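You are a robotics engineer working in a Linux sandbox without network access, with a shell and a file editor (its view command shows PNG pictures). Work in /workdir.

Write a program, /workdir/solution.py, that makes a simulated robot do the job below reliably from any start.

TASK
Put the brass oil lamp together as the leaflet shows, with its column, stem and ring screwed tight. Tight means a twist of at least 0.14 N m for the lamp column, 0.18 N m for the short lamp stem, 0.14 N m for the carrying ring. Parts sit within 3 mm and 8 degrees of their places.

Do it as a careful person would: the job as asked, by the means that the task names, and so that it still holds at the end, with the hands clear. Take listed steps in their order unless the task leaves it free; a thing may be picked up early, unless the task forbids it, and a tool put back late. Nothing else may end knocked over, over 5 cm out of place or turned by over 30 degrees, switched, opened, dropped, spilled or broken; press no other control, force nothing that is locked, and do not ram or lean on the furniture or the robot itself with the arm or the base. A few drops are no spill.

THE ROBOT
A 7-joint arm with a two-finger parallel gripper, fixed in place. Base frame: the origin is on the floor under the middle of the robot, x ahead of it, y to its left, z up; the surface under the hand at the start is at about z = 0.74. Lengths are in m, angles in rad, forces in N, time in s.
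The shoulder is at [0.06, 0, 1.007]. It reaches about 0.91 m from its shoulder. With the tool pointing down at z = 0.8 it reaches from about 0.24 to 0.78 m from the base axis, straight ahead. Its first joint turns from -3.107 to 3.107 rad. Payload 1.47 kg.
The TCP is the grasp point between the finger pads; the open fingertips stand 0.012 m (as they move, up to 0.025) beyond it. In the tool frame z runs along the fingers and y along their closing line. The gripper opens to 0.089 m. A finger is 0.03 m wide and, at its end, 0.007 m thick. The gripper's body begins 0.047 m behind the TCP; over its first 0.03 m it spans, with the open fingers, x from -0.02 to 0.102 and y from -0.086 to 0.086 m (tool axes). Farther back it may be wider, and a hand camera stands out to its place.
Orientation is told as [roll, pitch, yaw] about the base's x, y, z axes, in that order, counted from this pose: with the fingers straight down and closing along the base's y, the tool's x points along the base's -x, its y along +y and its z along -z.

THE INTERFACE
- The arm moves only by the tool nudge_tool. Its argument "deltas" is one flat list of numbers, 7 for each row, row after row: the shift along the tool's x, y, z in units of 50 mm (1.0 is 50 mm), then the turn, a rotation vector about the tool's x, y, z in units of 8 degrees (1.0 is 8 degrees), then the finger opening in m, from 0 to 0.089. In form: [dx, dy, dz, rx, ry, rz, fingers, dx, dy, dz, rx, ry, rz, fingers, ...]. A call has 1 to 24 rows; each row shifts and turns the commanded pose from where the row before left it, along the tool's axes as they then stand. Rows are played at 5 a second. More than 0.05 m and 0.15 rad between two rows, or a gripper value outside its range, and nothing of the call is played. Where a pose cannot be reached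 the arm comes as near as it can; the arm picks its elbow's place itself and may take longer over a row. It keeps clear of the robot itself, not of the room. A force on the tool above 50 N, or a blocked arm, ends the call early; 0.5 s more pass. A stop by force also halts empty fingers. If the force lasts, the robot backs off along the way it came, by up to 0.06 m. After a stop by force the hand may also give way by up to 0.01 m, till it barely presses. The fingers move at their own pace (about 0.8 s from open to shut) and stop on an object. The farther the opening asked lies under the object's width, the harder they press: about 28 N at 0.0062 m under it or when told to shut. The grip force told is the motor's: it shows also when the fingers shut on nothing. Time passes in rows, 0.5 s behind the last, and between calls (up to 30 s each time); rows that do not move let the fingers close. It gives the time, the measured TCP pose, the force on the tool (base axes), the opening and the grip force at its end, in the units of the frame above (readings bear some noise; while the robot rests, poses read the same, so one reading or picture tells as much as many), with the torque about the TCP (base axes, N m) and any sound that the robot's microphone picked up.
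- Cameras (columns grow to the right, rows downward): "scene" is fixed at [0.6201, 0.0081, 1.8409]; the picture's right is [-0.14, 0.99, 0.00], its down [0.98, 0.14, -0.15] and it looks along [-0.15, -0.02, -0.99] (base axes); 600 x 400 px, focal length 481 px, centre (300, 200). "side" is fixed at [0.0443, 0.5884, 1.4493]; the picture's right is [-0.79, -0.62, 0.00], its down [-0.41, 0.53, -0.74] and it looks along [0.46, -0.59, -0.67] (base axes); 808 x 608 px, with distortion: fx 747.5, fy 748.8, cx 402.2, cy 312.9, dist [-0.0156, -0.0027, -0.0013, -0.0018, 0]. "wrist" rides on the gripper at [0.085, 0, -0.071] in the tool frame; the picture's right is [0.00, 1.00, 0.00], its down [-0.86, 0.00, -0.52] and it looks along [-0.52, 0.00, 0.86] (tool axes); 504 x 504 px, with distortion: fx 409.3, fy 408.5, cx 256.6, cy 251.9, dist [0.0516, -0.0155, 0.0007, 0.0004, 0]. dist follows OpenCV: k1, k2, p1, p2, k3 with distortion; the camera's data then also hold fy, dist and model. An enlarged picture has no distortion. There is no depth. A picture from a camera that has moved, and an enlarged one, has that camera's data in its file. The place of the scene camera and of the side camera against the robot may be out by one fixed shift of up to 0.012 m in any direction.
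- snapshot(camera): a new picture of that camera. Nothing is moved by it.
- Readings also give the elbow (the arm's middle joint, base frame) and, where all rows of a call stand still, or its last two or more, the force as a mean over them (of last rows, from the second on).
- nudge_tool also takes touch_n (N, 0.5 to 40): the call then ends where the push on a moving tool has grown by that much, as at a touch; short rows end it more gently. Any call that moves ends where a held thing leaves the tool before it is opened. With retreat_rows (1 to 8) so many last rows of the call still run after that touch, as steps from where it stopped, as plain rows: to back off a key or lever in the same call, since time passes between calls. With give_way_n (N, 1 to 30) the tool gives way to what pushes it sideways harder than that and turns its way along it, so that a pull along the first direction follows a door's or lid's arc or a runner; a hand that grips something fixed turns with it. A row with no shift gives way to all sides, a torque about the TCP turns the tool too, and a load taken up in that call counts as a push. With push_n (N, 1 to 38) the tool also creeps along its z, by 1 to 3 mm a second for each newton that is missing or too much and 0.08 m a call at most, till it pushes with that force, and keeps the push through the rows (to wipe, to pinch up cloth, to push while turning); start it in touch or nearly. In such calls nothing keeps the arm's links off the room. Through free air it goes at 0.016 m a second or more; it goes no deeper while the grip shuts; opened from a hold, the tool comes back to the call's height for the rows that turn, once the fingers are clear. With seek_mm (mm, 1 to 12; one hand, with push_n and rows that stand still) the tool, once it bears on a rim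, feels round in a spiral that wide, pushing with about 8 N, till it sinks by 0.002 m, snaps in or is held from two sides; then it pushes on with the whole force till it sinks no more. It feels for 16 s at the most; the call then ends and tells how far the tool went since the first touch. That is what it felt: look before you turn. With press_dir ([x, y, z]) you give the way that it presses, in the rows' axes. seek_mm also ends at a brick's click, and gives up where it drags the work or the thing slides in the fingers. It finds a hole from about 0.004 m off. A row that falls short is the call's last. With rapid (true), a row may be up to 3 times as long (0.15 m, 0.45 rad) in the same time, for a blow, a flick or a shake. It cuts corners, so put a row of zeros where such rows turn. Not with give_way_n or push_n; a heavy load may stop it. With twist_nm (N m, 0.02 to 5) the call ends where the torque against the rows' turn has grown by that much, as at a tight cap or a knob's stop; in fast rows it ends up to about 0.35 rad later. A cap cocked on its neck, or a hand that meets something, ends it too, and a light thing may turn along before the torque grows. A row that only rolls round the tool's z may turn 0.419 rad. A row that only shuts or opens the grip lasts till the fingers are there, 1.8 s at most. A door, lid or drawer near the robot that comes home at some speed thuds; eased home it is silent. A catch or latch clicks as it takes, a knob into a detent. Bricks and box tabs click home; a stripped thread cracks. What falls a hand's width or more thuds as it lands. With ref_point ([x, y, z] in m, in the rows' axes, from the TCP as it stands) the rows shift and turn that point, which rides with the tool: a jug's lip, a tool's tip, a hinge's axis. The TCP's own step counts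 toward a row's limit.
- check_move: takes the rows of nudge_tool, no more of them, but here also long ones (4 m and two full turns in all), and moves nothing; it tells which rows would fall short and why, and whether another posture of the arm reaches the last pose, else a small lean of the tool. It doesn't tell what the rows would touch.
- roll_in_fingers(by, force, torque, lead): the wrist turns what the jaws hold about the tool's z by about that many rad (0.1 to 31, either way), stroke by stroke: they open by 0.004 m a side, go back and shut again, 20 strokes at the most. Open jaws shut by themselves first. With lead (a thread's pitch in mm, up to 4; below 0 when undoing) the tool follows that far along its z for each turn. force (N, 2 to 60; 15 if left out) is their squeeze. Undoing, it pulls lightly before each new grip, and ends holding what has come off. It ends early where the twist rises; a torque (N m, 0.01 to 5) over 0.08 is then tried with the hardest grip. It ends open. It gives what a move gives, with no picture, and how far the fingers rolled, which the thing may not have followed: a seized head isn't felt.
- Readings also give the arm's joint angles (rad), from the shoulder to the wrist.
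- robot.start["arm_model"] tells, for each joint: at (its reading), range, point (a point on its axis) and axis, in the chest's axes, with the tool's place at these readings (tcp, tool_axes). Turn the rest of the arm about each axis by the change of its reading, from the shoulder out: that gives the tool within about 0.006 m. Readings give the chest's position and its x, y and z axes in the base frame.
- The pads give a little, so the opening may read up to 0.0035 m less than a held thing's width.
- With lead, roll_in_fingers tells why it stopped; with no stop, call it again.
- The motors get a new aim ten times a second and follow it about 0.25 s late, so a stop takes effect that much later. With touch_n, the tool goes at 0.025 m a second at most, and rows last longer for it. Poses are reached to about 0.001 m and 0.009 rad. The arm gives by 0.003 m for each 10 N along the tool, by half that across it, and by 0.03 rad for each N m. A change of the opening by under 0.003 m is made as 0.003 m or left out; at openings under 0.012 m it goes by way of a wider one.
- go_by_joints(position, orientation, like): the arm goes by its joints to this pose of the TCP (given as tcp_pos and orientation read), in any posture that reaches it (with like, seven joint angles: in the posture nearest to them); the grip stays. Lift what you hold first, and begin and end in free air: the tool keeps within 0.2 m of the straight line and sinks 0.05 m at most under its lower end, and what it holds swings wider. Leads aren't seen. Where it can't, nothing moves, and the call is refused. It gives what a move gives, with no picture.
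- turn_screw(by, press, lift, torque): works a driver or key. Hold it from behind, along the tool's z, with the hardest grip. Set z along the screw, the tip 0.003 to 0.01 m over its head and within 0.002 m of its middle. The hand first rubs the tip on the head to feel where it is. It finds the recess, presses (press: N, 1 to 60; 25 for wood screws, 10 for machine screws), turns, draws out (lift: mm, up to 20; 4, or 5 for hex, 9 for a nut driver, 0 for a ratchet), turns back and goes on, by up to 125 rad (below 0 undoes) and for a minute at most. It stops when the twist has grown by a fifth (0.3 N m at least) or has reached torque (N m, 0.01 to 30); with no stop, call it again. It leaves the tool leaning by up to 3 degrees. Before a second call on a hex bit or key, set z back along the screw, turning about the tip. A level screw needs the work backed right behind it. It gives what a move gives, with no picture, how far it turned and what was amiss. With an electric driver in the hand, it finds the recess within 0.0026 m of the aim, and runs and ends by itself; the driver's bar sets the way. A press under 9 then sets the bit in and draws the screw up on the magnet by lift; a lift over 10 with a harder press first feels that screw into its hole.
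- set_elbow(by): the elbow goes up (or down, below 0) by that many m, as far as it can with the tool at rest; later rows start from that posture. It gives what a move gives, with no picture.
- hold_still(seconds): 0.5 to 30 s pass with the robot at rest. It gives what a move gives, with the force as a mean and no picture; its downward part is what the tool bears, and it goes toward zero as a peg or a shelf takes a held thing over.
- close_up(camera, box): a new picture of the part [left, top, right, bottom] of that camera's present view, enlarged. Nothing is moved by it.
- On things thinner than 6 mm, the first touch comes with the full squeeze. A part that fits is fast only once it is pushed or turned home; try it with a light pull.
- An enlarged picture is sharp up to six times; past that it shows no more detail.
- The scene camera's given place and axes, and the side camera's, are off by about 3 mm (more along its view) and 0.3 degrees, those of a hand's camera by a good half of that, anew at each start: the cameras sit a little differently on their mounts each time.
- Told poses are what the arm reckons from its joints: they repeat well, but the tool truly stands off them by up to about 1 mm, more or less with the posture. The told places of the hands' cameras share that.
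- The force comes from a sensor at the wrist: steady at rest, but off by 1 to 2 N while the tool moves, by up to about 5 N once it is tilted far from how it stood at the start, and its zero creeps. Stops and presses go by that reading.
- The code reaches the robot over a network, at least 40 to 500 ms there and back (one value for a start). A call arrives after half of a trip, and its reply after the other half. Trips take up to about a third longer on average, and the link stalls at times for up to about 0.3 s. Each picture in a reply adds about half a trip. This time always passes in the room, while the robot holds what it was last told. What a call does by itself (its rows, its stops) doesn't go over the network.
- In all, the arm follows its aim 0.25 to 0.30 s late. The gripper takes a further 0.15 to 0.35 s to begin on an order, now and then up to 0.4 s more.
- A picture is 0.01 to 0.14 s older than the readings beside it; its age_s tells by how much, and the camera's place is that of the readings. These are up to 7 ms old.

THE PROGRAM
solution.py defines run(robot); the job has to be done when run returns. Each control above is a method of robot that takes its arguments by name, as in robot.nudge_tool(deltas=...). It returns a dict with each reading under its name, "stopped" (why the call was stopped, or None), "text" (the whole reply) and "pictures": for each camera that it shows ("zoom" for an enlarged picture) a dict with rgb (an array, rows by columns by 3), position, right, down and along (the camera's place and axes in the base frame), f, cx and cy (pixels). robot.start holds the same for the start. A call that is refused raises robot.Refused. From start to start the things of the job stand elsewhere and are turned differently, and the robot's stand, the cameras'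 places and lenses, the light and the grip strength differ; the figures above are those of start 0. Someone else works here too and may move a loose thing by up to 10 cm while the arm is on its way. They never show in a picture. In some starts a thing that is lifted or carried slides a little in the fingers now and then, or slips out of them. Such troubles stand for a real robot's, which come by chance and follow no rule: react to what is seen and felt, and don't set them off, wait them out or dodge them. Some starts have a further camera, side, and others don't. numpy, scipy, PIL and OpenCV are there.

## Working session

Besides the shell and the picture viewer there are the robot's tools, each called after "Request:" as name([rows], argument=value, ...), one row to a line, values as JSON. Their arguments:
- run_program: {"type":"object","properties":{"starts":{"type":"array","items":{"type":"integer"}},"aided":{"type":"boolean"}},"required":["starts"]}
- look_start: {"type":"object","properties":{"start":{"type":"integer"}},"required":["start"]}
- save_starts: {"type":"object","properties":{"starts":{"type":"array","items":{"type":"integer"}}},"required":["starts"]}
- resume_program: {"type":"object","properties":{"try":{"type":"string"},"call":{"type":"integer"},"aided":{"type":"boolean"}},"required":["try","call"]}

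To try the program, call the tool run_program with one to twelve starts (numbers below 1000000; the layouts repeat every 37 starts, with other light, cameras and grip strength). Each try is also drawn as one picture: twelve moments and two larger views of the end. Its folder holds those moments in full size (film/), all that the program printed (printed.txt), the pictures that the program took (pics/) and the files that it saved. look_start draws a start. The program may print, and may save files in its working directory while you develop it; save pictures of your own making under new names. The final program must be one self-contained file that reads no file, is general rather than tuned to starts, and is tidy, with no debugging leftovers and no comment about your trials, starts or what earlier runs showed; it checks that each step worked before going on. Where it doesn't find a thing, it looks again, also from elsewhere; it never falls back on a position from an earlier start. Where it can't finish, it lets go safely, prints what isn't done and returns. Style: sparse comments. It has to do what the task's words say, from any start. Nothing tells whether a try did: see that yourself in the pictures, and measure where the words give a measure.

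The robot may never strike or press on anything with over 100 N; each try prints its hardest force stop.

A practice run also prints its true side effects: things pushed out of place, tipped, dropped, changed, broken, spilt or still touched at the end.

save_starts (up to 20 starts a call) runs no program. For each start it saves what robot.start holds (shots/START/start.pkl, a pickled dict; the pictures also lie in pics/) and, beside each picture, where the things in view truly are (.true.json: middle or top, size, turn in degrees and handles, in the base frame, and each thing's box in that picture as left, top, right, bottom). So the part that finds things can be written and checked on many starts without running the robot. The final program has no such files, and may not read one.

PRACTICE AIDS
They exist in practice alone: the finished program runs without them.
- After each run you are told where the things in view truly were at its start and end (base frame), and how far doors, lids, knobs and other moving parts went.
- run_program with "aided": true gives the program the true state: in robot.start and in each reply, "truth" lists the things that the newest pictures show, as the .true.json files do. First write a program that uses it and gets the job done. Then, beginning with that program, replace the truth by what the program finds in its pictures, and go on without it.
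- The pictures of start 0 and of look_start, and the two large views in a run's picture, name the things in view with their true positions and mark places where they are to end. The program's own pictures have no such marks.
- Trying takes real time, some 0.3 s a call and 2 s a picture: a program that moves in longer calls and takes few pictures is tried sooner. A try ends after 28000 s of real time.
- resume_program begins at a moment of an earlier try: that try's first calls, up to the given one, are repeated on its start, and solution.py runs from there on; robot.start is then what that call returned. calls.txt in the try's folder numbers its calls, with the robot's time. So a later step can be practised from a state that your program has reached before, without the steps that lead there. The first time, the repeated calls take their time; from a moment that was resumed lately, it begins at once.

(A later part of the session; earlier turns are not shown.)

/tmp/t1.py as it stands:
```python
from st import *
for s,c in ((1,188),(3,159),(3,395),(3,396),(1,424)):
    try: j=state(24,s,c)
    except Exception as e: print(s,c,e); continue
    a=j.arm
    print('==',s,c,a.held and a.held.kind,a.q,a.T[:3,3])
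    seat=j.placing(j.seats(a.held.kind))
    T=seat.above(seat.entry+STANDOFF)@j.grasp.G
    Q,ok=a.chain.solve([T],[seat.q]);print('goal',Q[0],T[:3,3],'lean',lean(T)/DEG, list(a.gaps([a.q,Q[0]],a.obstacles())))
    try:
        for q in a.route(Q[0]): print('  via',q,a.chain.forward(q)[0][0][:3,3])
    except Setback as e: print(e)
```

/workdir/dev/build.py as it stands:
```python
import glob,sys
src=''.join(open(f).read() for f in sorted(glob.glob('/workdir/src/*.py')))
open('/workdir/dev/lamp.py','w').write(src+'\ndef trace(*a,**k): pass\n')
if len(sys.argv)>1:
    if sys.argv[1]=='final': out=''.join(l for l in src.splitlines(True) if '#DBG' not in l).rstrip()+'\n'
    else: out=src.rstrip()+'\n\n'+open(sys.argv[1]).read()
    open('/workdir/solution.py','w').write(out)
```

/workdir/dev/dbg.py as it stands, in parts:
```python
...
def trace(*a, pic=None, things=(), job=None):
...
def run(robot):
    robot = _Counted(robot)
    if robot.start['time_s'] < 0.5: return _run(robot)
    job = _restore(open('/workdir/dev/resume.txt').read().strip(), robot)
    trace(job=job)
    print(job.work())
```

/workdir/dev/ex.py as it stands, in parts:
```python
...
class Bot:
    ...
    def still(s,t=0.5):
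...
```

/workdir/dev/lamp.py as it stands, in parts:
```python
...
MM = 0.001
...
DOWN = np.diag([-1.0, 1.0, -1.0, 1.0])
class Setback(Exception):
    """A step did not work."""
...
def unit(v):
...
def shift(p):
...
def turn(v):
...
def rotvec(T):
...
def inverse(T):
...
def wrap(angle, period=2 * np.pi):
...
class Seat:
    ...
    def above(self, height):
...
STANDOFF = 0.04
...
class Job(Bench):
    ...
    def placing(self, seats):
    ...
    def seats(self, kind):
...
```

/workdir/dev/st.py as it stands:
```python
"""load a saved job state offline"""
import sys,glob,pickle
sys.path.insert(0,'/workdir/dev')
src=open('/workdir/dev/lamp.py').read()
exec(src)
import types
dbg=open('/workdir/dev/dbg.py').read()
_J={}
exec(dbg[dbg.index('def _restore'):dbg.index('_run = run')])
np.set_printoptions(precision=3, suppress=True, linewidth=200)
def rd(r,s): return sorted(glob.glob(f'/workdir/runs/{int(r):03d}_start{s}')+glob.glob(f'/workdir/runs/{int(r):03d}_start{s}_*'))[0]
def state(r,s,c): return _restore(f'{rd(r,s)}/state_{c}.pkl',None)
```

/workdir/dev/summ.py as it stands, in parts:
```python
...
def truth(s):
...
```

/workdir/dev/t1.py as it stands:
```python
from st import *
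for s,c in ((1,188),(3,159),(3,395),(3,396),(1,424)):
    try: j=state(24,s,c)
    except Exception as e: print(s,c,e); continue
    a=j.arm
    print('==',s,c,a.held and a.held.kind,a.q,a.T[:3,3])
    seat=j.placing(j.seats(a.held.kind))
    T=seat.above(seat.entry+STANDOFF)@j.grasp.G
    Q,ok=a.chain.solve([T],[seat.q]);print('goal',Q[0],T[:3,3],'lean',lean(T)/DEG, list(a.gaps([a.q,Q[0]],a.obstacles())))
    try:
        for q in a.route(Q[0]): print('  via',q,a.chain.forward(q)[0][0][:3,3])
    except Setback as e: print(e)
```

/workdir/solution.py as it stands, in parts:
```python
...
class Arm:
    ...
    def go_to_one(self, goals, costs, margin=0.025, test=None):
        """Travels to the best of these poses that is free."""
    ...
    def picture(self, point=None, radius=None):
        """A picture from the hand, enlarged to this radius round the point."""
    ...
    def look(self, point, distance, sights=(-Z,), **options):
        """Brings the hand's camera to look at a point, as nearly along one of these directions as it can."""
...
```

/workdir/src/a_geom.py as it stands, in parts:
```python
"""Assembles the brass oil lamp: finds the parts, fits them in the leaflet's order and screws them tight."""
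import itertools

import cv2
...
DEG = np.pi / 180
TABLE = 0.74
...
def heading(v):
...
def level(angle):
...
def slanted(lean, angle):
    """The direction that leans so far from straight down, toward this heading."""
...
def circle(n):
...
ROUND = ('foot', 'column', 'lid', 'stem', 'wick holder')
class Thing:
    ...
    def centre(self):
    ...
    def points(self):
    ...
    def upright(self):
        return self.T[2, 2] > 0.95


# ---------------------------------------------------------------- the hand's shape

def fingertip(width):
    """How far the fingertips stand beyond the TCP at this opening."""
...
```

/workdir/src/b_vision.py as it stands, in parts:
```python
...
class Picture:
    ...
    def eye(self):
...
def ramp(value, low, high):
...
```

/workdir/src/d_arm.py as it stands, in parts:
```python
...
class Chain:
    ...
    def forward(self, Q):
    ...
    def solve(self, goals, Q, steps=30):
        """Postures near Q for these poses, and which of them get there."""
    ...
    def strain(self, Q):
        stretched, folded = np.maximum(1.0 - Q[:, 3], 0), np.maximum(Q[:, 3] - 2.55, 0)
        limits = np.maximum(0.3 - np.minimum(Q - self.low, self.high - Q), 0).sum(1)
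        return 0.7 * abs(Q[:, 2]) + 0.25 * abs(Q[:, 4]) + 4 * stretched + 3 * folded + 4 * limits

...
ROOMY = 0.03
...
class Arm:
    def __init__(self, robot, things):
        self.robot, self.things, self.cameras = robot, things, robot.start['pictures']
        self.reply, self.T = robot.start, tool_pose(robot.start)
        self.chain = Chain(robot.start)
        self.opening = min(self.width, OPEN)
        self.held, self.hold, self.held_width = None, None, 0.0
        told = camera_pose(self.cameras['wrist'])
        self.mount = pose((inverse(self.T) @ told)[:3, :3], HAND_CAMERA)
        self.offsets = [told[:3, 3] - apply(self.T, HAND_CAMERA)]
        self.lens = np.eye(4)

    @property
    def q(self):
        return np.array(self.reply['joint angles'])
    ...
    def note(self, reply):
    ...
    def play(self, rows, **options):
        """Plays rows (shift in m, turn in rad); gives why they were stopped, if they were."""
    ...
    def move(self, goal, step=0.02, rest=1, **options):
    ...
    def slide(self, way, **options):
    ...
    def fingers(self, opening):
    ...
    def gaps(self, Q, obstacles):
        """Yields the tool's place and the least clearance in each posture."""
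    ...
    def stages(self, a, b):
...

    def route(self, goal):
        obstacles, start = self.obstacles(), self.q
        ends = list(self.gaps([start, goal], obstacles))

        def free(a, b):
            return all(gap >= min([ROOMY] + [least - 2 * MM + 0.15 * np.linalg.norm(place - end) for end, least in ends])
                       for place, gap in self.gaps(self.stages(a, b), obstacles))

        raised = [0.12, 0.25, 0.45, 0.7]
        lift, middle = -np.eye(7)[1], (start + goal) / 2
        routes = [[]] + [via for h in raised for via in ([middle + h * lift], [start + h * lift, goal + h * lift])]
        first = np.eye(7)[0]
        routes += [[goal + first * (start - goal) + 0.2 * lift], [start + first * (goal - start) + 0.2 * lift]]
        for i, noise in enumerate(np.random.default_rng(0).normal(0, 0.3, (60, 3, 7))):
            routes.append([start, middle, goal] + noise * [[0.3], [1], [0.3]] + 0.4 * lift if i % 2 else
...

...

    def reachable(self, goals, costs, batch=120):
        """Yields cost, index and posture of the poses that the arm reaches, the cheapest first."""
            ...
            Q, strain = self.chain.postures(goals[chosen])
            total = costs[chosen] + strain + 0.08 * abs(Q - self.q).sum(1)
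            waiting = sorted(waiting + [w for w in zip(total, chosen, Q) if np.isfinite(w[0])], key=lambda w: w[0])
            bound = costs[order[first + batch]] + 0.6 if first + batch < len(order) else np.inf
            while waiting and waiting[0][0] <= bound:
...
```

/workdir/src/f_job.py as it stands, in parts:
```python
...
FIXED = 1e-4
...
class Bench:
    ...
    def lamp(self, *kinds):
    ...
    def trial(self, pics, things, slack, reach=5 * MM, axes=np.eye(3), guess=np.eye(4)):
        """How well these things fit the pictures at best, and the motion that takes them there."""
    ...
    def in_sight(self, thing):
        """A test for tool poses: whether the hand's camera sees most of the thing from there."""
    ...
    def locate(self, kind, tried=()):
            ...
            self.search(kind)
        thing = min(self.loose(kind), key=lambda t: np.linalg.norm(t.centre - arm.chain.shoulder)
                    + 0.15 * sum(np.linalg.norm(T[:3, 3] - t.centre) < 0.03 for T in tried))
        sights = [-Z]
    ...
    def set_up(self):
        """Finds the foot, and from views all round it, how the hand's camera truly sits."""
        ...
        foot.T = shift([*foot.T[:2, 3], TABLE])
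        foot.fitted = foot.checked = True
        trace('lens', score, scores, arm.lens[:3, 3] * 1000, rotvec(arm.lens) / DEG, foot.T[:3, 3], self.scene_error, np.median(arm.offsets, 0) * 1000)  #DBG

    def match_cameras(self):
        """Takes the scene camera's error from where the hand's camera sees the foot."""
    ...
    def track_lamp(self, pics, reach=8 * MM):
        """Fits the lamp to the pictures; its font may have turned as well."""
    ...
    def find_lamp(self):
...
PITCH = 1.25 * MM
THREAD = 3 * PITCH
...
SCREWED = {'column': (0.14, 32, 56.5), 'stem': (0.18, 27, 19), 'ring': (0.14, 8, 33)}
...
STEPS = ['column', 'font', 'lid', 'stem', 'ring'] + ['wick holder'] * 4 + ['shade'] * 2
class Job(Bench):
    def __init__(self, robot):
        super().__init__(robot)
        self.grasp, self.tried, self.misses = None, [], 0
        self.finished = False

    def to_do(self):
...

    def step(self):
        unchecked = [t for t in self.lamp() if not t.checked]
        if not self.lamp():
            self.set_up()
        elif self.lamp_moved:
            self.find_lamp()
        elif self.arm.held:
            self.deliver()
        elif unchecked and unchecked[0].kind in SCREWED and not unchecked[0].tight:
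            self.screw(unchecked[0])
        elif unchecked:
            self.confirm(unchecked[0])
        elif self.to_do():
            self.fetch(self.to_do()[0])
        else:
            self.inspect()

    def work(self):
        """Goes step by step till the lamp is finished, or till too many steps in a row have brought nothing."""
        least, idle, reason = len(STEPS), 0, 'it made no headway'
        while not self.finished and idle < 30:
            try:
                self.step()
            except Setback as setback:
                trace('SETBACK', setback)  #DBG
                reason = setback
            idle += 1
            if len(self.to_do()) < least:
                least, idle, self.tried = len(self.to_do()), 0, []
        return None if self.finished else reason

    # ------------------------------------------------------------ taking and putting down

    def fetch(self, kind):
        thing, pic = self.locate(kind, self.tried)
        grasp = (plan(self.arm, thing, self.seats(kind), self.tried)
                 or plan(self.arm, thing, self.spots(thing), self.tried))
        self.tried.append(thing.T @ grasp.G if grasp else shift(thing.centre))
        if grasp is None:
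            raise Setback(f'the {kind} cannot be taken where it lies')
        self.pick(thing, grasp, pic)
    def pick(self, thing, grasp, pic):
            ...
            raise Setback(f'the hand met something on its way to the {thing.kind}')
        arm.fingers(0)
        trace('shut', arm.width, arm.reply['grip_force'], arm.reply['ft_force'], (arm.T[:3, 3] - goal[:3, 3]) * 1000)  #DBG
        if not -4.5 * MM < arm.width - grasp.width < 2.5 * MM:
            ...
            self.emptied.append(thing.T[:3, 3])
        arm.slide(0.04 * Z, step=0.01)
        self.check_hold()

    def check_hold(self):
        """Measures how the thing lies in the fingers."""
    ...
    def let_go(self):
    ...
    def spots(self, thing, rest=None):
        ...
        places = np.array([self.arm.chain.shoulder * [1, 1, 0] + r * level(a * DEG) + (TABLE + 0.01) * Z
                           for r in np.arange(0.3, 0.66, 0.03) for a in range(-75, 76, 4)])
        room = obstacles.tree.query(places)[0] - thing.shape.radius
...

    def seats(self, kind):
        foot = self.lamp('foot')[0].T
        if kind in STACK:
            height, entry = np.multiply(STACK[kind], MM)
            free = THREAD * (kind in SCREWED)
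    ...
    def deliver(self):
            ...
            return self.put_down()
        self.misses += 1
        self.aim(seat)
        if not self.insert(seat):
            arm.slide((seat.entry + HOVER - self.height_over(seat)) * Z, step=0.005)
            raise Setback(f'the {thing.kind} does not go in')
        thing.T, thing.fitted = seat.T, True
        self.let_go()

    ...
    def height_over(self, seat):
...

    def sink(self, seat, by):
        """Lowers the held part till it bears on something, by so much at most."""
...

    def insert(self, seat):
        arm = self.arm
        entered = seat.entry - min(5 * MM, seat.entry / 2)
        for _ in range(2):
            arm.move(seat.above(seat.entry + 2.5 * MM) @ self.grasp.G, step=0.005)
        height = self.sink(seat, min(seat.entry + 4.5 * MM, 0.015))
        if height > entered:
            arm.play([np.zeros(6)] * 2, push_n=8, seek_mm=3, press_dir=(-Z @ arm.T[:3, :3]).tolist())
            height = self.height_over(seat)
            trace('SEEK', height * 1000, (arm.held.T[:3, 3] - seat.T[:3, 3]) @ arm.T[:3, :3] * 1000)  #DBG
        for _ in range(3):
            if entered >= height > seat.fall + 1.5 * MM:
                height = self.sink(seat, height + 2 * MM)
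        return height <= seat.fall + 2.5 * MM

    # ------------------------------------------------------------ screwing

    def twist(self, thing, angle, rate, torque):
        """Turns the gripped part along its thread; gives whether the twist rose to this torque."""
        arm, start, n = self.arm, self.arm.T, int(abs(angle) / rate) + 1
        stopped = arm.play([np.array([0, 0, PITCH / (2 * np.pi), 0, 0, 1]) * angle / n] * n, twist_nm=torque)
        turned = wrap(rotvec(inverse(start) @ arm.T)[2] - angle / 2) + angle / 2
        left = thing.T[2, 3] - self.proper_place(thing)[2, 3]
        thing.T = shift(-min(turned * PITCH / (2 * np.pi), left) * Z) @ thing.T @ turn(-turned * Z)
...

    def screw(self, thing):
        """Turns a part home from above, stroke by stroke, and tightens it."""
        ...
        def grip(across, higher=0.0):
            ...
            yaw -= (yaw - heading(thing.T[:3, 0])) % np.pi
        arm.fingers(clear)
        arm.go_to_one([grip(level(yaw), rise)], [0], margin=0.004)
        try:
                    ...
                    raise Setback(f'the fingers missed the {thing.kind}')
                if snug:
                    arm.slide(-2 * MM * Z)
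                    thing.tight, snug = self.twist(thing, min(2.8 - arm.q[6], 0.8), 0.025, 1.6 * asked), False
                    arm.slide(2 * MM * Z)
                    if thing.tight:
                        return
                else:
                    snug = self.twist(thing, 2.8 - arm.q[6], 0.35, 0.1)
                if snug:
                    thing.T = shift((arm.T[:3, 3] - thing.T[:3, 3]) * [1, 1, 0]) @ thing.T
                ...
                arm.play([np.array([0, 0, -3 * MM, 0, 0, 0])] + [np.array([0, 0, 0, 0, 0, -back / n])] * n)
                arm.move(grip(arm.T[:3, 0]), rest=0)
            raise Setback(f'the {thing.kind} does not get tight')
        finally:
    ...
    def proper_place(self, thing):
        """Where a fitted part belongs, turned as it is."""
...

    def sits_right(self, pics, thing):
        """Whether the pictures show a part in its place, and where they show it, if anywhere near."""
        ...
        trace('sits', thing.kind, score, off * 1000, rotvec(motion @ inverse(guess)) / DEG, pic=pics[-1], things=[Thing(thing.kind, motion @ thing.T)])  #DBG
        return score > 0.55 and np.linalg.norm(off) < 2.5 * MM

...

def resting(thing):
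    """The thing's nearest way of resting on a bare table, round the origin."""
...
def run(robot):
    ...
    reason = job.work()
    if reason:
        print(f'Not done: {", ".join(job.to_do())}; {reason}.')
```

```bash
cd /workdir && python3 - <<'E'
s=open('src/d_arm.py').read()
old=s[s.index("    def route(self, goal):"):s.index("    def reachable(self")]
new='''    def exits(self, q):
        """Postures that draw the hand back from this one."""
        T = self.chain.forward(q)[0][0]
        inward = unit((self.chain.shoulder - T[:3, 3]) * [1, 1, 0])
        ways = [0.06 * Z, 0.14 * Z, -0.08 * T[:3, 2], 0.1 * inward + 0.08 * Z, 0.15 * inward + 0.2 * Z]
        Q, reached = self.chain.solve([shift(way) @ T for way in ways], [q] * len(ways))
        return Q[reached]

    def detours(self, start, goal):
        lift, middle, first = -np.eye(7)[1], (start + goal) / 2, np.eye(7)[0]
        yield []
        for height in (0.12, 0.25, 0.45, 0.7):
            yield [middle + height * lift]
            yield [start + height * lift, goal + height * lift]
        yield from map(list, itertools.product(self.exits(start), self.exits(goal)))
        yield [goal + first * (start - goal) + 0.2 * lift]
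        yield [start + first * (goal - start) + 0.2 * lift]
        for noise in np.random.default_rng(0).normal(0, 0.3, (30, 3, 7)):
            yield [middle + 2 * noise[0]]
            yield [start, middle, goal] + noise * [[0.3], [1], [0.3]] + 0.4 * lift

    def route(self, goal):
        obstacles, start = self.obstacles(), self.q
        ends = list(self.gaps([start, goal], obstacles))

        def free(a, b):
            return all(gap >= room * min(ROOMY, *(least - 2 * MM + 0.15 * np.linalg.norm(place - end)
                                                  for end, least in ends)) or gap >= min(end[1] for end in ends) > 0.012
                       for place, gap in self.gaps(self.stages(a, b), obstacles))

        for room in (1.0, 0.6):
            for vias in self.detours(start, goal):
                stops = [start] + [np.clip(q, self.chain.low, self.chain.high) for q in vias] + [goal]
                if all(free(a, b) for a, b in zip(stops, stops[1:])):
                    return stops[1:]
        raise Setback('there is no free way for the arm')

    def swing(self, q, T=None, splits=2):
        """Goes by the joints, in stretches so short that the tool keeps near a straight line."""
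        path = self.chain.forward(np.linspace(self.q, q, 15))[0][:, :3, 3]
        bow = np.linalg.norm(path - np.linspace(path[0], path[-1], 15), axis=1).max()
        if bow < 0.15 and path[:, 2].min() > min(path[0, 2], path[-1, 2]) - 0.035:
            goal = self.chain.forward(q)[0][0] if T is None else T
            angles = Rotation.from_matrix((goal @ DOWN)[:3, :3]).as_euler('xyz')
            try:
                reply = self.robot.go_by_joints(position=goal[:3, 3].tolist(), orientation=angles.tolist(),
                                                like=q.tolist())
                if self.note(reply):
                    raise Setback(f'the arm was stopped on its way: {reply["stopped"]}')
                if abs(self.q - q).max() > 0.3: trace('NOTE posture', self.q, q)  #DBG
                return
            except self.robot.Refused as refusal:
                trace('NOTE refused', self.q, q, splits)  #DBG
                if not splits:
                    raise Setback(f'the arm refused a move: {refusal}')
                splits -= 1
        self.swing((self.q + q) / 2, None, splits)
        self.swing(q, T, splits)

    def travel(self, q, T=None):
        self.shunned.append(q)
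        for via in self.route(q)[:-1]:
            self.swing(via)
        self.swing(q, T)
        self.shunned.pop()

'''
new=new.replace('''            return all(gap >= room * min(ROOMY, *(least - 2 * MM + 0.15 * np.linalg.norm(place - end)
                                                  for end, least in ends)) or gap >= min(end[1] for end in ends) > 0.012
                       for place, gap''','''            return all(gap >= min(room, *(least - 2 * MM + 5 * room * np.linalg.norm(place - end) for end, least in ends))
                       for place, gap''').replace("for room in (1.0, 0.6):","for room in (ROOMY, ROOMY / 2):")
s=s.replace(old,new)
s=s.replace("        self.lens = np.eye(4)\n\n    @property","        self.lens = np.eye(4)\n        self.shunned = []\n\n    @property")
s=s.replace('''            total = costs[chosen] + strain + 0.08 * abs(Q - self.q).sum(1)
''','''            total = costs[chosen] + strain + 0.08 * abs(Q - self.q).sum(1)
            total += sum(1.5 * (abs(Q - q)[:, :6].max(1) < 0.4) for q in self.shunned)
''')
s=s.replace('''        return 0.7 * abs(Q[:, 2]) + 0.25 * abs(Q[:, 4]) + 4 * stretched + 3 * folded + 4 * limits''','''        bent_back = 1 - ramp(Q[:, 5], 0, 0.45)
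        return 0.7 * abs(Q[:, 2]) + 0.25 * abs(Q[:, 4]) + 4 * stretched + 3 * folded + 4 * limits + bent_back''')
open('src/d_arm.py','w').write(s)

s=open('src/f_job.py').read()
s=s.replace("least, idle, self.tried = len(self.to_do()), 0, []","least, idle, self.tried, self.arm.shunned = len(self.to_do()), 0, [], []")
old=s[s.index("    def insert(self, seat):"):s.index("    # ------------------------------------------------------------ screwing")]
new='''    def insert(self, seat):
        """Lowers the held part into its seat, feeling round wherever it catches."""
        arm = self.arm
        for _ in range(2):
            arm.move(seat.above(seat.entry + 2.5 * MM) @ self.grasp.G, step=0.005)
        seeks = 0
        for way in (min(seat.entry + 4.5 * MM, 0.015), None, None, None, None):
            caught = self.sink(way or self.height_over(seat) + 2 * MM)
            height = self.height_over(seat)
            trace('sink', caught, height * 1000, arm.reply['ft_force'], arm.reply['wrist_torque'])  #DBG
            if caught and height > seat.fall + 2.5 * MM:
                if seeks > 2:
                    break
                seeks += 1
                arm.play([np.zeros(6)] * 2, push_n=8, seek_mm=3, press_dir=(-Z @ arm.T[:3, :3]).tolist())
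                trace('SEEK', height * 1000, self.height_over(seat) * 1000, (arm.held.T[:3, 3] - seat.T[:3, 3]) * 1000, arm.reply['stopped'])  #DBG
                if self.height_over(seat) > height - 1.5 * MM:
                    break
            if self.height_over(seat) <= seat.fall + (2.5 if caught else 1.0) * MM:
                return True
        return False

'''
s=s.replace(old,new)
old=s[s.index("    def sink(self, seat, by):"):s.index("    def insert(self, seat):")]
new='''    def sink(self, by):
        """Lowers the hand by so much at most; gives whether it met something."""
        far = by > 0.02
        return bool(self.arm.slide(-by * Z, step=(2.5 if far else 1.2) * MM, touch_n=6 if far else 4, rest=0))

'''
s=s.replace(old,new)
s=s.replace('''                if snug:
                    arm.slide(-2 * MM * Z)
                    thing.tight, snug = self.twist(thing, min(2.8 - arm.q[6], 0.8), 0.025, 1.6 * asked), False
                    arm.slide(2 * MM * Z)
                    if thing.tight:
                        return
                else:
                    snug = self.twist(thing, 2.8 - arm.q[6], 0.35, 0.1)
''','''                if snug:
                    thing.tight, snug = self.tighten(thing, zero - 1.35 * asked), False
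                    if thing.tight:
                        return
                else:
                    snug = self.twist(thing, 2.8 - arm.q[6], twist_nm=0.1)
''')
s=s.replace('''                arm.fingers(0)
                if not -4.5 * MM < arm.width - width < 3 * MM:''','''                zero = arm.reply['wrist_torque'][2]
                arm.fingers(0)
                if not -4.5 * MM < arm.width - width < 3 * MM:''')
s=s.replace("                arm.move(grip(arm.T[:3, 0]), rest=0)\n","                arm.move(grip(arm.T[:3, 0]), rest=2 * snug)\n")
old=s[s.index("    def twist(self, thing"):s.index("    def screw(self, thing):")]
new='''    def twist(self, thing, angle, rest=0, **options):
        """Turns the gripped part along its thread; gives whether a rising torque stopped that."""
        arm, start, n = self.arm, self.arm.T, int(angle / 0.35) + 1
        row = np.array([0, 0, PITCH / (2 * np.pi), 0, 0, 1]) * angle / n
        stopped = arm.play([row] * n + [np.zeros(6)] * rest, **options)
        turned = wrap(rotvec(inverse(start) @ arm.T)[2] - angle / 2) + angle / 2
        left = thing.T[2, 3] - self.proper_place(thing)[2, 3]
        thing.T = shift(-min(turned * PITCH / (2 * np.pi), left) * Z) @ thing.T @ turn(-turned * Z)
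        trace('twist', angle, turned, arm.reply['wrist_torque'], arm.reply['ft_force'], arm.T[:3, 3] * 1000, arm.width, arm.q[6])  #DBG
        return 'torque' in (stopped or '')

    def tighten(self, thing, torque):
        """Turns on in small steps till the wrist, at rest, reads this torque. Pressing down keeps the foot still."""
        arm, tight = self.arm, False
        arm.slide(-2 * MM * Z)
        for _ in range(24):
            if tight or arm.q[6] > 2.85:
                break
            self.twist(thing, 0.04, rest=2)
            tight = arm.reply['wrist_torque'][2] <= torque
        trace('NOTE tight', thing.kind, tight, torque, arm.reply['wrist_torque'][2], _)  #DBG
        arm.slide(2 * MM * Z)
        return tight

'''
s=s.replace(old,new)
s=s.replace("np.linalg.norm(off) < 2.5 * MM","np.linalg.norm(off) < 3 * MM")
open('src/f_job.py','w').write(s)
E
python3 dev/build.py dev/dbg.py; sed -i 's/^def state(r,s,c): return _restore(\(.*\))$/def state(r,s,c):\n    j=_restore(\1)\n    j.arm.__dict__.setdefault("shunned",[])\n    return j/' dev/st.py; cd dev; time python3 t1.py; python3 - <<'E'
from summ import *
import numpy as np
for s in range(20):
    t=truth(s)
    print(s,[(x['name'] if 'name' in x else x) for x in t][:0] if isinstance(t,list) else '', end=' ')
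    break
print(type(t), t if not isinstance(t,list) else t[0])
E
```

```text
== 1 188 stem [-1.051  0.981  0.187  1.098  0.353  0.819 -1.576] [ 0.557 -0.564  0.828]
goal [-0.822  0.788 -0.001  1.108  0.587  2.125  0.647] [ 0.478 -0.248  0.964] lean 59.776140345780746 [(array([ 0.557, -0.565,  0.828]), np.float64(0.03)), (array([ 0.478, -0.248,  0.964]), np.float64(0.03))]
  via [-1.051  0.861  0.187  1.098  0.353  0.819 -1.576] [ 0.565 -0.579  0.918]
  via [-0.822  0.668 -0.001  1.108  0.587  2.125  0.647] [ 0.479 -0.249  1.02 ]
  via [-0.822  0.788 -0.001  1.108  0.587  2.125  0.647] [ 0.478 -0.248  0.964]
== 3 159 stem [ 0.578  1.145 -0.031  0.733  0.005  1.23   0.646] [0.673 0.382 0.807]
goal [ 1.039  0.791 -0.052  1.467 -1.229  1.913  2.317] [0.533 0.286 0.968] lean 90.06498441193824 [(array([0.673, 0.383, 0.807]), np.float64(0.03)), (array([0.533, 0.286, 0.968]), np.float64(0.03))]
  via [ 0.578  0.895 -0.031  0.733  0.005  1.23   0.646] [0.695 0.398 0.992]
  via [ 1.039  0.541 -0.052  1.467 -1.229  1.913  2.317] [0.53  0.281 1.089]
  via [ 1.039  0.791 -0.052  1.467 -1.229  1.913  2.317] [0.533 0.286 0.968]
== 3 395 wick holder [ 0.754  1.061 -0.066  1.105  1.243  0.511 -1.559] [0.64  0.564 0.819]
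goal [ 0.415 -0.183 -0.029  2.509 -1.74   0.219  1.927] [0.502 0.202 0.947] lean 49.88939524466852 [(array([0.639, 0.564, 0.818]), np.float64(0.03)), (array([0.502, 0.202, 0.947]), np.float64(0.03))]
  via [ 0.754  0.811 -0.066  1.105  1.243  0.511 -1.559] [0.655 0.579 1.024]
  via [ 0.415 -0.433 -0.029  2.509 -1.74   0.219  1.927] [0.502 0.202 1.069]
  via [ 0.415 -0.183 -0.029  2.509 -1.74   0.219  1.927] [0.502 0.202 0.947]
== 3 396 wick holder [ 0.707  0.607  0.012  1.112  1.183  0.483 -1.538] [0.641 0.565 1.189]
goal [ 0.415 -0.183 -0.029  2.509 -1.74   0.219  1.927] [0.502 0.202 0.947] lean 49.88939524466852 [(array([0.642, 0.564, 1.189]), np.float64(0.03)), (array([0.502, 0.202, 0.947]), np.float64(0.03))]
  via [ 0.707  0.487  0.012  1.112  1.183  0.483 -1.538] [0.621 0.546 1.284]
  via [ 0.415 -0.303 -0.029  2.509 -1.74   0.219  1.927] [0.505 0.204 1.006]
  via [ 0.415 -0.183 -0.029  2.509 -1.74   0.219  1.927] [0.502 0.202 0.947]
== 1 424 wick holder [ 0.265  1.044 -0.01   0.876  0.009  1.222  1.309] [0.741 0.181 0.818]
goal [-0.611 -0.168 -0.     2.285 -0.     1.03   1.625] [ 0.396 -0.236  0.946] lean 0.26873666375814725 [(array([0.74 , 0.181, 0.818]), np.float64(0.02063526094814812)), (array([ 0.396, -0.236,  0.946]), np.float64(0.017233929233928507))]
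there is no free way for the arm
0 [] <class 'list'> {'name': 'lamp foot', 'centre': [0.471, -0.073, 0.762], 'size': [0.148, 0.148, 0.044], 'yaw': -82.0, 'tilt': 0, 'foot_top_z': [0.74, 0.784], 'box': [245, 169, 309, 233]}
real	0m2.286s
user	0m2.741s
sys	0m0.206s
```

```bash
cd /workdir/dev && cat > t2.py <<'E'
from st import *
j=state(24,1,424);a=j.arm
seat=j.placing(j.seats(a.held.kind))
T=seat.above(seat.entry+STANDOFF)@j.grasp.G
Q,ok=a.chain.solve([T],[seat.q]);ob=a.obstacles()
for name,q in (('start',a.q),('goal',Q[0])):
    print(name)
    for e in a.exits(q):
        print(e, np.array([g for p,g in a.gaps(a.stages(q,e),ob)])*1000)
print([(t.kind,t.centre) for t in j.things if t.kind in('leaflet','ring','foot')], ob.walls)
E
python3 t2.py; python3 - <<'E'
from summ import *
import numpy as np
for s in range(20):
    t=truth(s)
    f=[x for x in t if x['name']=='lamp foot']
    rr=lambda x: round(float(np.hypot(x['centre'][0]-0.06,x['centre'][1])),2)
    print(s,[(x['centre'][:2],rr(x)) for x in f], 'far:',[(x['name'],rr(x)) for x in t if rr(x)>0.76 and x['name'] not in('leaflet',)])
E
```

```text
start
[ 0.264  1.018 -0.01   0.752  0.009  1.372  1.309] [20.635 18.051 13.792  9.224  6.828  4.296]
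[ 0.264  1.03  -0.01   0.672  0.009  1.439  1.31 ] [20.635 18.453 12.623 10.002  5.128  4.591  1.51 ]
[ 0.27   0.511 -0.013  1.548  0.007  1.083  1.308] [ 20.635  10.717   2.318  -1.663  -9.894 -13.597  -3.148   2.737  16.411  30.   ]
[ 0.272  0.264 -0.014  1.563  0.004  1.316  1.31 ] [ 20.635  13.04    6.041   0.757  -6.893 -13.174 -13.888  -4.683   3.732  11.766  23.405  30.     30.     30.     30.     30.     30.     30.     30.   ]
goal
[-0.611 -0.217 -0.     2.157 -0.     1.206  1.625] [17.234 21.172 27.814 30.    30.    30.   ]
[-0.611 -0.225 -0.     1.937 -0.     1.435  1.625] [17.234 21.958 29.904 30.    30.    30.    30.    30.    30.    30.    30.   ]
[-0.611 -0.223 -0.     2.106 -0.     1.264  1.625] [17.234 21.747 29.479 30.    30.    30.    30.   ]
[-0.611 -0.575 -0.     2.392 -0.     1.329  1.625] [17.234 21.294 29.574 30.    30.    30.    26.842 15.694  5.619 -2.788]
[-0.611 -0.677  0.     2.107 -0.     1.716  1.625] [ 17.234  22.216  30.     30.     30.     30.     30.     30.     30.     27.4    19.905  12.802   6.223   0.349  -5.289 -11.569 -16.877 -21.723]
[('leaflet', array([ 0.732, -0.111,  0.873])), ('foot', array([ 0.474, -0.225,  0.762])), ('ring', array([ 0.474, -0.225,  0.969]))] [(array([ 1., -0., -0.]), 0.88)]
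0 [([0.471, -0.073], 0.42)] far: []
1 [([0.474, -0.226], 0.47)] far: []
2 [([0.528, -0.218], 0.52)] far: []
3 [([0.54, 0.274], 0.55)] far: [('wick holder', 0.81), ('carrying ring', 0.82), ('peg board', 0.78)]
4 [([0.614, 0.256], 0.61)] far: [('carrying ring', 0.83)]
5 [([0.636, 0.379], 0.69)] far: []
6 [([0.477, -0.04], 0.42)] far: []
7 [([0.508, 0.101], 0.46)] far: [('carrying ring', 0.81)]
8 [([0.518, -0.217], 0.51)] far: []
9 [([0.564, 0.095], 0.51)] far: [('wick holder', 0.77)]
10 [([0.397, -0.039], 0.34)] far: []
11 [([0.401, -0.22], 0.41)] far: []
12 [([0.559, -0.026], 0.5)] far: []
13 [([0.521, -0.23], 0.52)] far: []
14 [([0.327, -0.234], 0.36)] far: []
15 [([0.449, -0.253], 0.46)] far: [('short lamp stem', 0.85)]
16 [([0.393, -0.155], 0.37)] far: []
17 [([0.471, -0.276], 0.5)] far: []
18 [([0.534, 0.162], 0.5)] far: [('lamp column', 0.8)]
19 [([0.455, -0.011], 0.4)] far: []
```

```bash
cd /workdir && python3 - <<'E'
s=open('src/d_arm.py').read()
old=s[s.index("    def exits(self, q):"):s.index("    def swing(self")]
new='''    def route(self, goal):
        """Postures that lead to the goal: straight, over the top, or by a random search from both ends."""
        obstacles, start, lift = self.obstacles(), self.q, -np.eye(7)[1]
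        ends = list(self.gaps([start, goal], obstacles))

        def free(*stops, room=ROOMY):
            return all(gap >= min(room, *(least - 2 * MM + 5 * room * np.linalg.norm(place - end) for end, least in ends))
                       for a, b in zip(stops, stops[1:]) for place, gap in self.gaps(self.stages(a, b), obstacles))

        routes = [[]]
        for height in (0.12, 0.25, 0.45, 0.7):
            routes += [[(start + goal) / 2 + height * lift], [start + height * lift, goal + height * lift]]
        for vias in routes:
            if free(start, *vias, goal):
                return [*vias, goal]
        trees, rng = ([[start]], [[goal]]), np.random.default_rng(len(self.shunned))
        for i in range(1500):
            grown, other, room = trees[i % 2], trees[1 - i % 2], ROOMY * (1 - i / 2500)
            path = grown[int(len(grown) * rng.random() ** 2)]
            step = rng.normal(0, 1, 7) * [1, 1, 0.3, 1.5, 1, 1.5, 1.5] + lift
            q = np.clip(path[-1] + step * rng.choice([0.07, 0.15, 0.3]), self.chain.low, self.chain.high)
            if len(path) < 4 and q[3] > 0.6 and free(path[-1], q, room=room):
                grown.append(path + [q])
                for branch in sorted(other, key=lambda branch: abs(branch[-1] - q).sum() + 0.5 * len(branch))[:2]:
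                    if free(q, branch[-1], room=room):
                        stops = grown[-1] + branch[::-1]
                        return stops[::-1 if i % 2 else 1][1:]
        raise Setback('there is no free way for the arm')

'''
s=s.replace(old,new)
open('src/d_arm.py','w').write(s)
E
python3 dev/build.py dev/dbg.py; cd dev; time python3 t1.py | tail -8
```

```text
  via [ 0.415 -0.183 -0.029  2.509 -1.74   0.219  1.927] [0.502 0.202 0.947]
== 1 424 wick holder [ 0.265  1.044 -0.01   0.876  0.009  1.222  1.309] [0.741 0.181 0.818]
goal [-0.611 -0.168 -0.     2.285 -0.     1.03   1.625] [ 0.396 -0.236  0.946] lean 0.26873666375814725 [(array([0.74 , 0.181, 0.818]), np.float64(0.02063526094814812)), (array([ 0.396, -0.236,  0.946]), np.float64(0.017233929233928507))]
  via [0.552 0.71  0.028 0.707 0.029 1.091 1.441] [0.701 0.417 1.171]
  via [-1.026  0.011 -0.009  1.927  0.147  1.089  1.407] [ 0.342 -0.423  1.014]
  via [-0.567 -0.297  0.026  2.322 -0.295  1.112  1.572] [ 0.363 -0.247  0.983]
  via [-0.626 -0.311  0.013  2.264 -0.031  1.084  1.575] [ 0.39  -0.24   1.009]
  via [-0.611 -0.168 -0.     2.285 -0.     1.03   1.625] [ 0.396 -0.236  0.946]
real	0m2.078s
user	0m2.535s
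sys	0m0.163s
```

```bash
cd /workdir && python3 - <<'E'
s=open('src/f_job.py').read()
s=s.replace('''        self.grasp, self.tried, self.misses = None, [], 0
        self.finished = False
''','''        self.grasp, self.tried, self.misses = None, [], 0
        self.inspected = False
''')
old=s[s.index("    def step(self):"):s.index("    # ------------------------------------------------------------ taking and putting down")]
new='''    def step(self):
        unchecked = [t for t in self.lamp() if not t.checked]
        if self.arm.held and not self.lamp_moved:
            self.deliver()
        elif not self.lamp():
            self.found_lamp()
        elif self.lamp_moved:
            self.find_lamp()
        elif unchecked and unchecked[0].kind in SCREWED and not unchecked[0].tight and not self.misses:
            self.screw(unchecked[0])
        elif unchecked:
            self.confirm(unchecked[0])
        elif self.to_do():
            self.fetch(self.to_do()[0])
        else:
            self.inspect()

    def work(self):
        """Goes step by step till the lamp is finished, or till too many steps in a row have brought nothing."""
        least, idle, reason = len(STEPS), 0, 'it made no headway'
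        while self.to_do() or not self.inspected:
            if idle == 40:
                return reason
            try:
                self.step()
            except (Setback, self.arm.robot.Refused) as setback:
                trace('SETBACK', setback)  #DBG
                reason = setback
            idle += 1
            if len(self.to_do()) < least:
                least, idle, self.tried, self.arm.shunned = len(self.to_do()), 0, [], []
        return None

    def give_up(self):
        """Leaves what the hand holds on the table, or else on whatever is below it."""
        for release in (self.put_down, self.lower_and_let_go):
            with contextlib.suppress(Setback, self.arm.robot.Refused):
                if self.arm.held:
                    release()

    def lower_and_let_go(self):
        self.sink(self.arm.held.points[:, 2].min() - TABLE)
        self.let_go()

    def found_lamp(self):
        """Takes the foot as the lamp's start; one too far out to be worked on from above is brought nearer first."""
        foot = self.set_up()
        if np.linalg.norm((foot.centre - self.arm.chain.shoulder)[:2]) > 0.64:
            return self.fetch('foot')
        foot.fitted = foot.checked = True

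'''
new=new.replace('found_lamp','begin')
s=s.replace(old,new)
s=s.replace("        foot.fitted = foot.checked = True\n        trace('lens'","        trace('lens'")
s=s.replace("np.median(arm.offsets, 0) * 1000)  #DBG\n","np.median(arm.offsets, 0) * 1000)  #DBG\n        return foot\n")
s=s.replace('''    def seats(self, kind):
        foot = self.lamp''','''    def seats(self, kind):
        if kind == 'foot':
            return []
        foot = self.lamp''')
s=s.replace("for r in np.arange(0.3, 0.66, 0.03) for a","for r in np.linspace(0.3, 0.6, 11) for a")
s=s.replace('''        thing.T, thing.fitted = seat.T, True
        self.let_go()''','''        thing.T, thing.fitted, self.misses, self.inspected = seat.T, True, 0, False
        self.let_go()''')
s=s.replace('''        arm.fingers(clear)
        arm.go_to_one([grip(level(yaw), rise)]''','''        self.misses += 1
        arm.fingers(clear)
        arm.go_to_one([grip(level(yaw), rise)]''')
s=s.replace('''        arm.slide(0.04 * Z, step=0.01)
        self.check_hold()''','''        on_lamp = thing.centre[2] > TABLE + 0.08
        arm.slide((0.08 if on_lamp else 0.04) * Z, step=0.01)
        self.check_hold()''')
s=s.replace('''key=lambda t: np.linalg.norm(t.centre - arm.chain.shoulder)
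                    + 0.15''','''key=lambda t: np.linalg.norm(t.centre - arm.chain.shoulder) - 10 * t.centre[2] * t.aloft
                    + 0.15''').replace("- 10 * t.centre[2] * t.aloft","- t.aloft").replace('''        on_lamp = thing.centre[2] > TABLE + 0.08
        arm.slide((0.08 if on_lamp else 0.04) * Z''','''        arm.slide((0.08 if thing.aloft else 0.04) * Z''')
old=s[s.index("    def sits_right(self"):s.index("def resting(thing):")]
new='''    def sits_right(self, pic, thing):
        guess = self.proper_place(thing) @ inverse(thing.T)
        spin = FIXED if thing.kind in ROUND else 0.1
        score, motion = self.trial([pic], [thing], [0.4 * MM, 0.4 * MM, 4 * MM, 0.01, 0.01, spin], guess=guess)
        off = (motion @ thing.T)[:3, 3] - (guess @ thing.T)[:3, 3]
        trace('sits', thing.kind, score, off * 1000, rotvec(motion @ inverse(guess)) / DEG, pic=pic, things=[Thing(thing.kind, motion @ thing.T)])  #DBG
        return score > 0.7 and np.linalg.norm(off) < 3 * MM

    def side_look(self, thing, angles, distance=0.25):
        arm = self.arm
        arm.look(thing.centre, distance, [slanted(45 * DEG, angle) for angle in angles], test=self.in_sight(thing))
        pics = [arm.picture(), arm.picture(thing.centre, thing.shape.radius + 0.02)]
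        self.track_lamp(pics)
        pics[1].cluttered = True
        return pics[1]

    def confirm(self, thing):
        """Looks whether a part sits in its place; one that does not is screwed on, taken off or sought."""
        pics, angles = [], circle(12)
        for _ in range(2):
            pics.append(self.side_look(thing, angles))
            if self.sits_right(pics[-1], thing) and (thing.tight or thing.kind not in SCREWED):
                thing.T, thing.checked = self.proper_place(thing), True
                return
            angles = heading(pics[-1].C[:3, 2]) + np.array([-1.5, 1.5])
        fits = [self.trial(pics, [thing], [4 * MM, 4 * MM, 6 * MM, 0.15, 0.15, 0.15], 7 * MM, guess=shift(height * Z))
                for height in np.arange(0, 0.07 if thing.kind == 'font' else 0.035, 0.007)]
        score, motion = max(fits, key=lambda result: np.nan_to_num(result[0]))
        trace('NOTE astray', thing.kind, score, (motion @ thing.T)[:3, 3] - thing.T[:3, 3], rotvec(motion) / DEG, pic=pics[-1], things=[Thing(thing.kind, motion @ thing.T)])  #DBG
        self.misses = 0
        if not score > 0.78:
            self.things.remove(thing)
        elif thing.kind in SCREWED and (motion @ thing.T)[2, 3] < self.proper_place(thing)[2, 3] + THREAD + 3 * MM:
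            thing.tight = False
        else:
            thing.T, thing.fitted = motion @ thing.T, False
        raise Setback(f'the {thing.kind} does not sit in its place')

    def inspect(self):
        """Looks the lamp over from two sides; a part that is not seen in its place has to be confirmed anew."""
        font, doubtful = self.lamp('font')[0], self.lamp('ring', 'wick holder', 'shade')
        for side in (-1, 1):
            pic = self.side_look(font, [heading(font.centre) + 0.8 * side], 0.36)
            doubtful = [thing for thing in doubtful if not self.sits_right(pic, thing)]
        for thing in doubtful:
            thing.checked = False
        trace('NOTE inspect', [t.kind for t in doubtful])  #DBG
        self.inspected = True


'''
s=s.replace(old,new)
s=s.replace('''    if reason:
        print(f'Not done: {", ".join(job.to_do())}; {reason}.')''','''    if reason:
        job.give_up()
        print(f'Not done: {", ".join(job.to_do()) or "the last look"}; {reason}.')''')
open('src/f_job.py','w').write(s)
s=open('src/a_geom.py').read()
s=s.replace("import itertools\n","import contextlib\nimport itertools\n",1)
s=s.replace('''        return self.T[2, 2] > 0.95
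''','''        return self.T[2, 2] > 0.95

    @property
    def aloft(self):
        return self.centre[2] > TABLE + 0.08
''')
open('src/a_geom.py','w').write(s)
s=open('dev/dbg.py').read()
s=s.replace("    print(job.work())","    job.__dict__.setdefault('inspected', False); job.arm.__dict__.setdefault('shunned', [])\n    if os.path.exists('/workdir/dev/hook.py'): exec(open('/workdir/dev/hook.py').read())\n    print(job.work())")
open('dev/dbg.py','w').write(s)
E
python3 dev/build.py dev/dbg.py; python3 -m pyflakes solution.py 2>/dev/null | head
```

```text
(no output)
```

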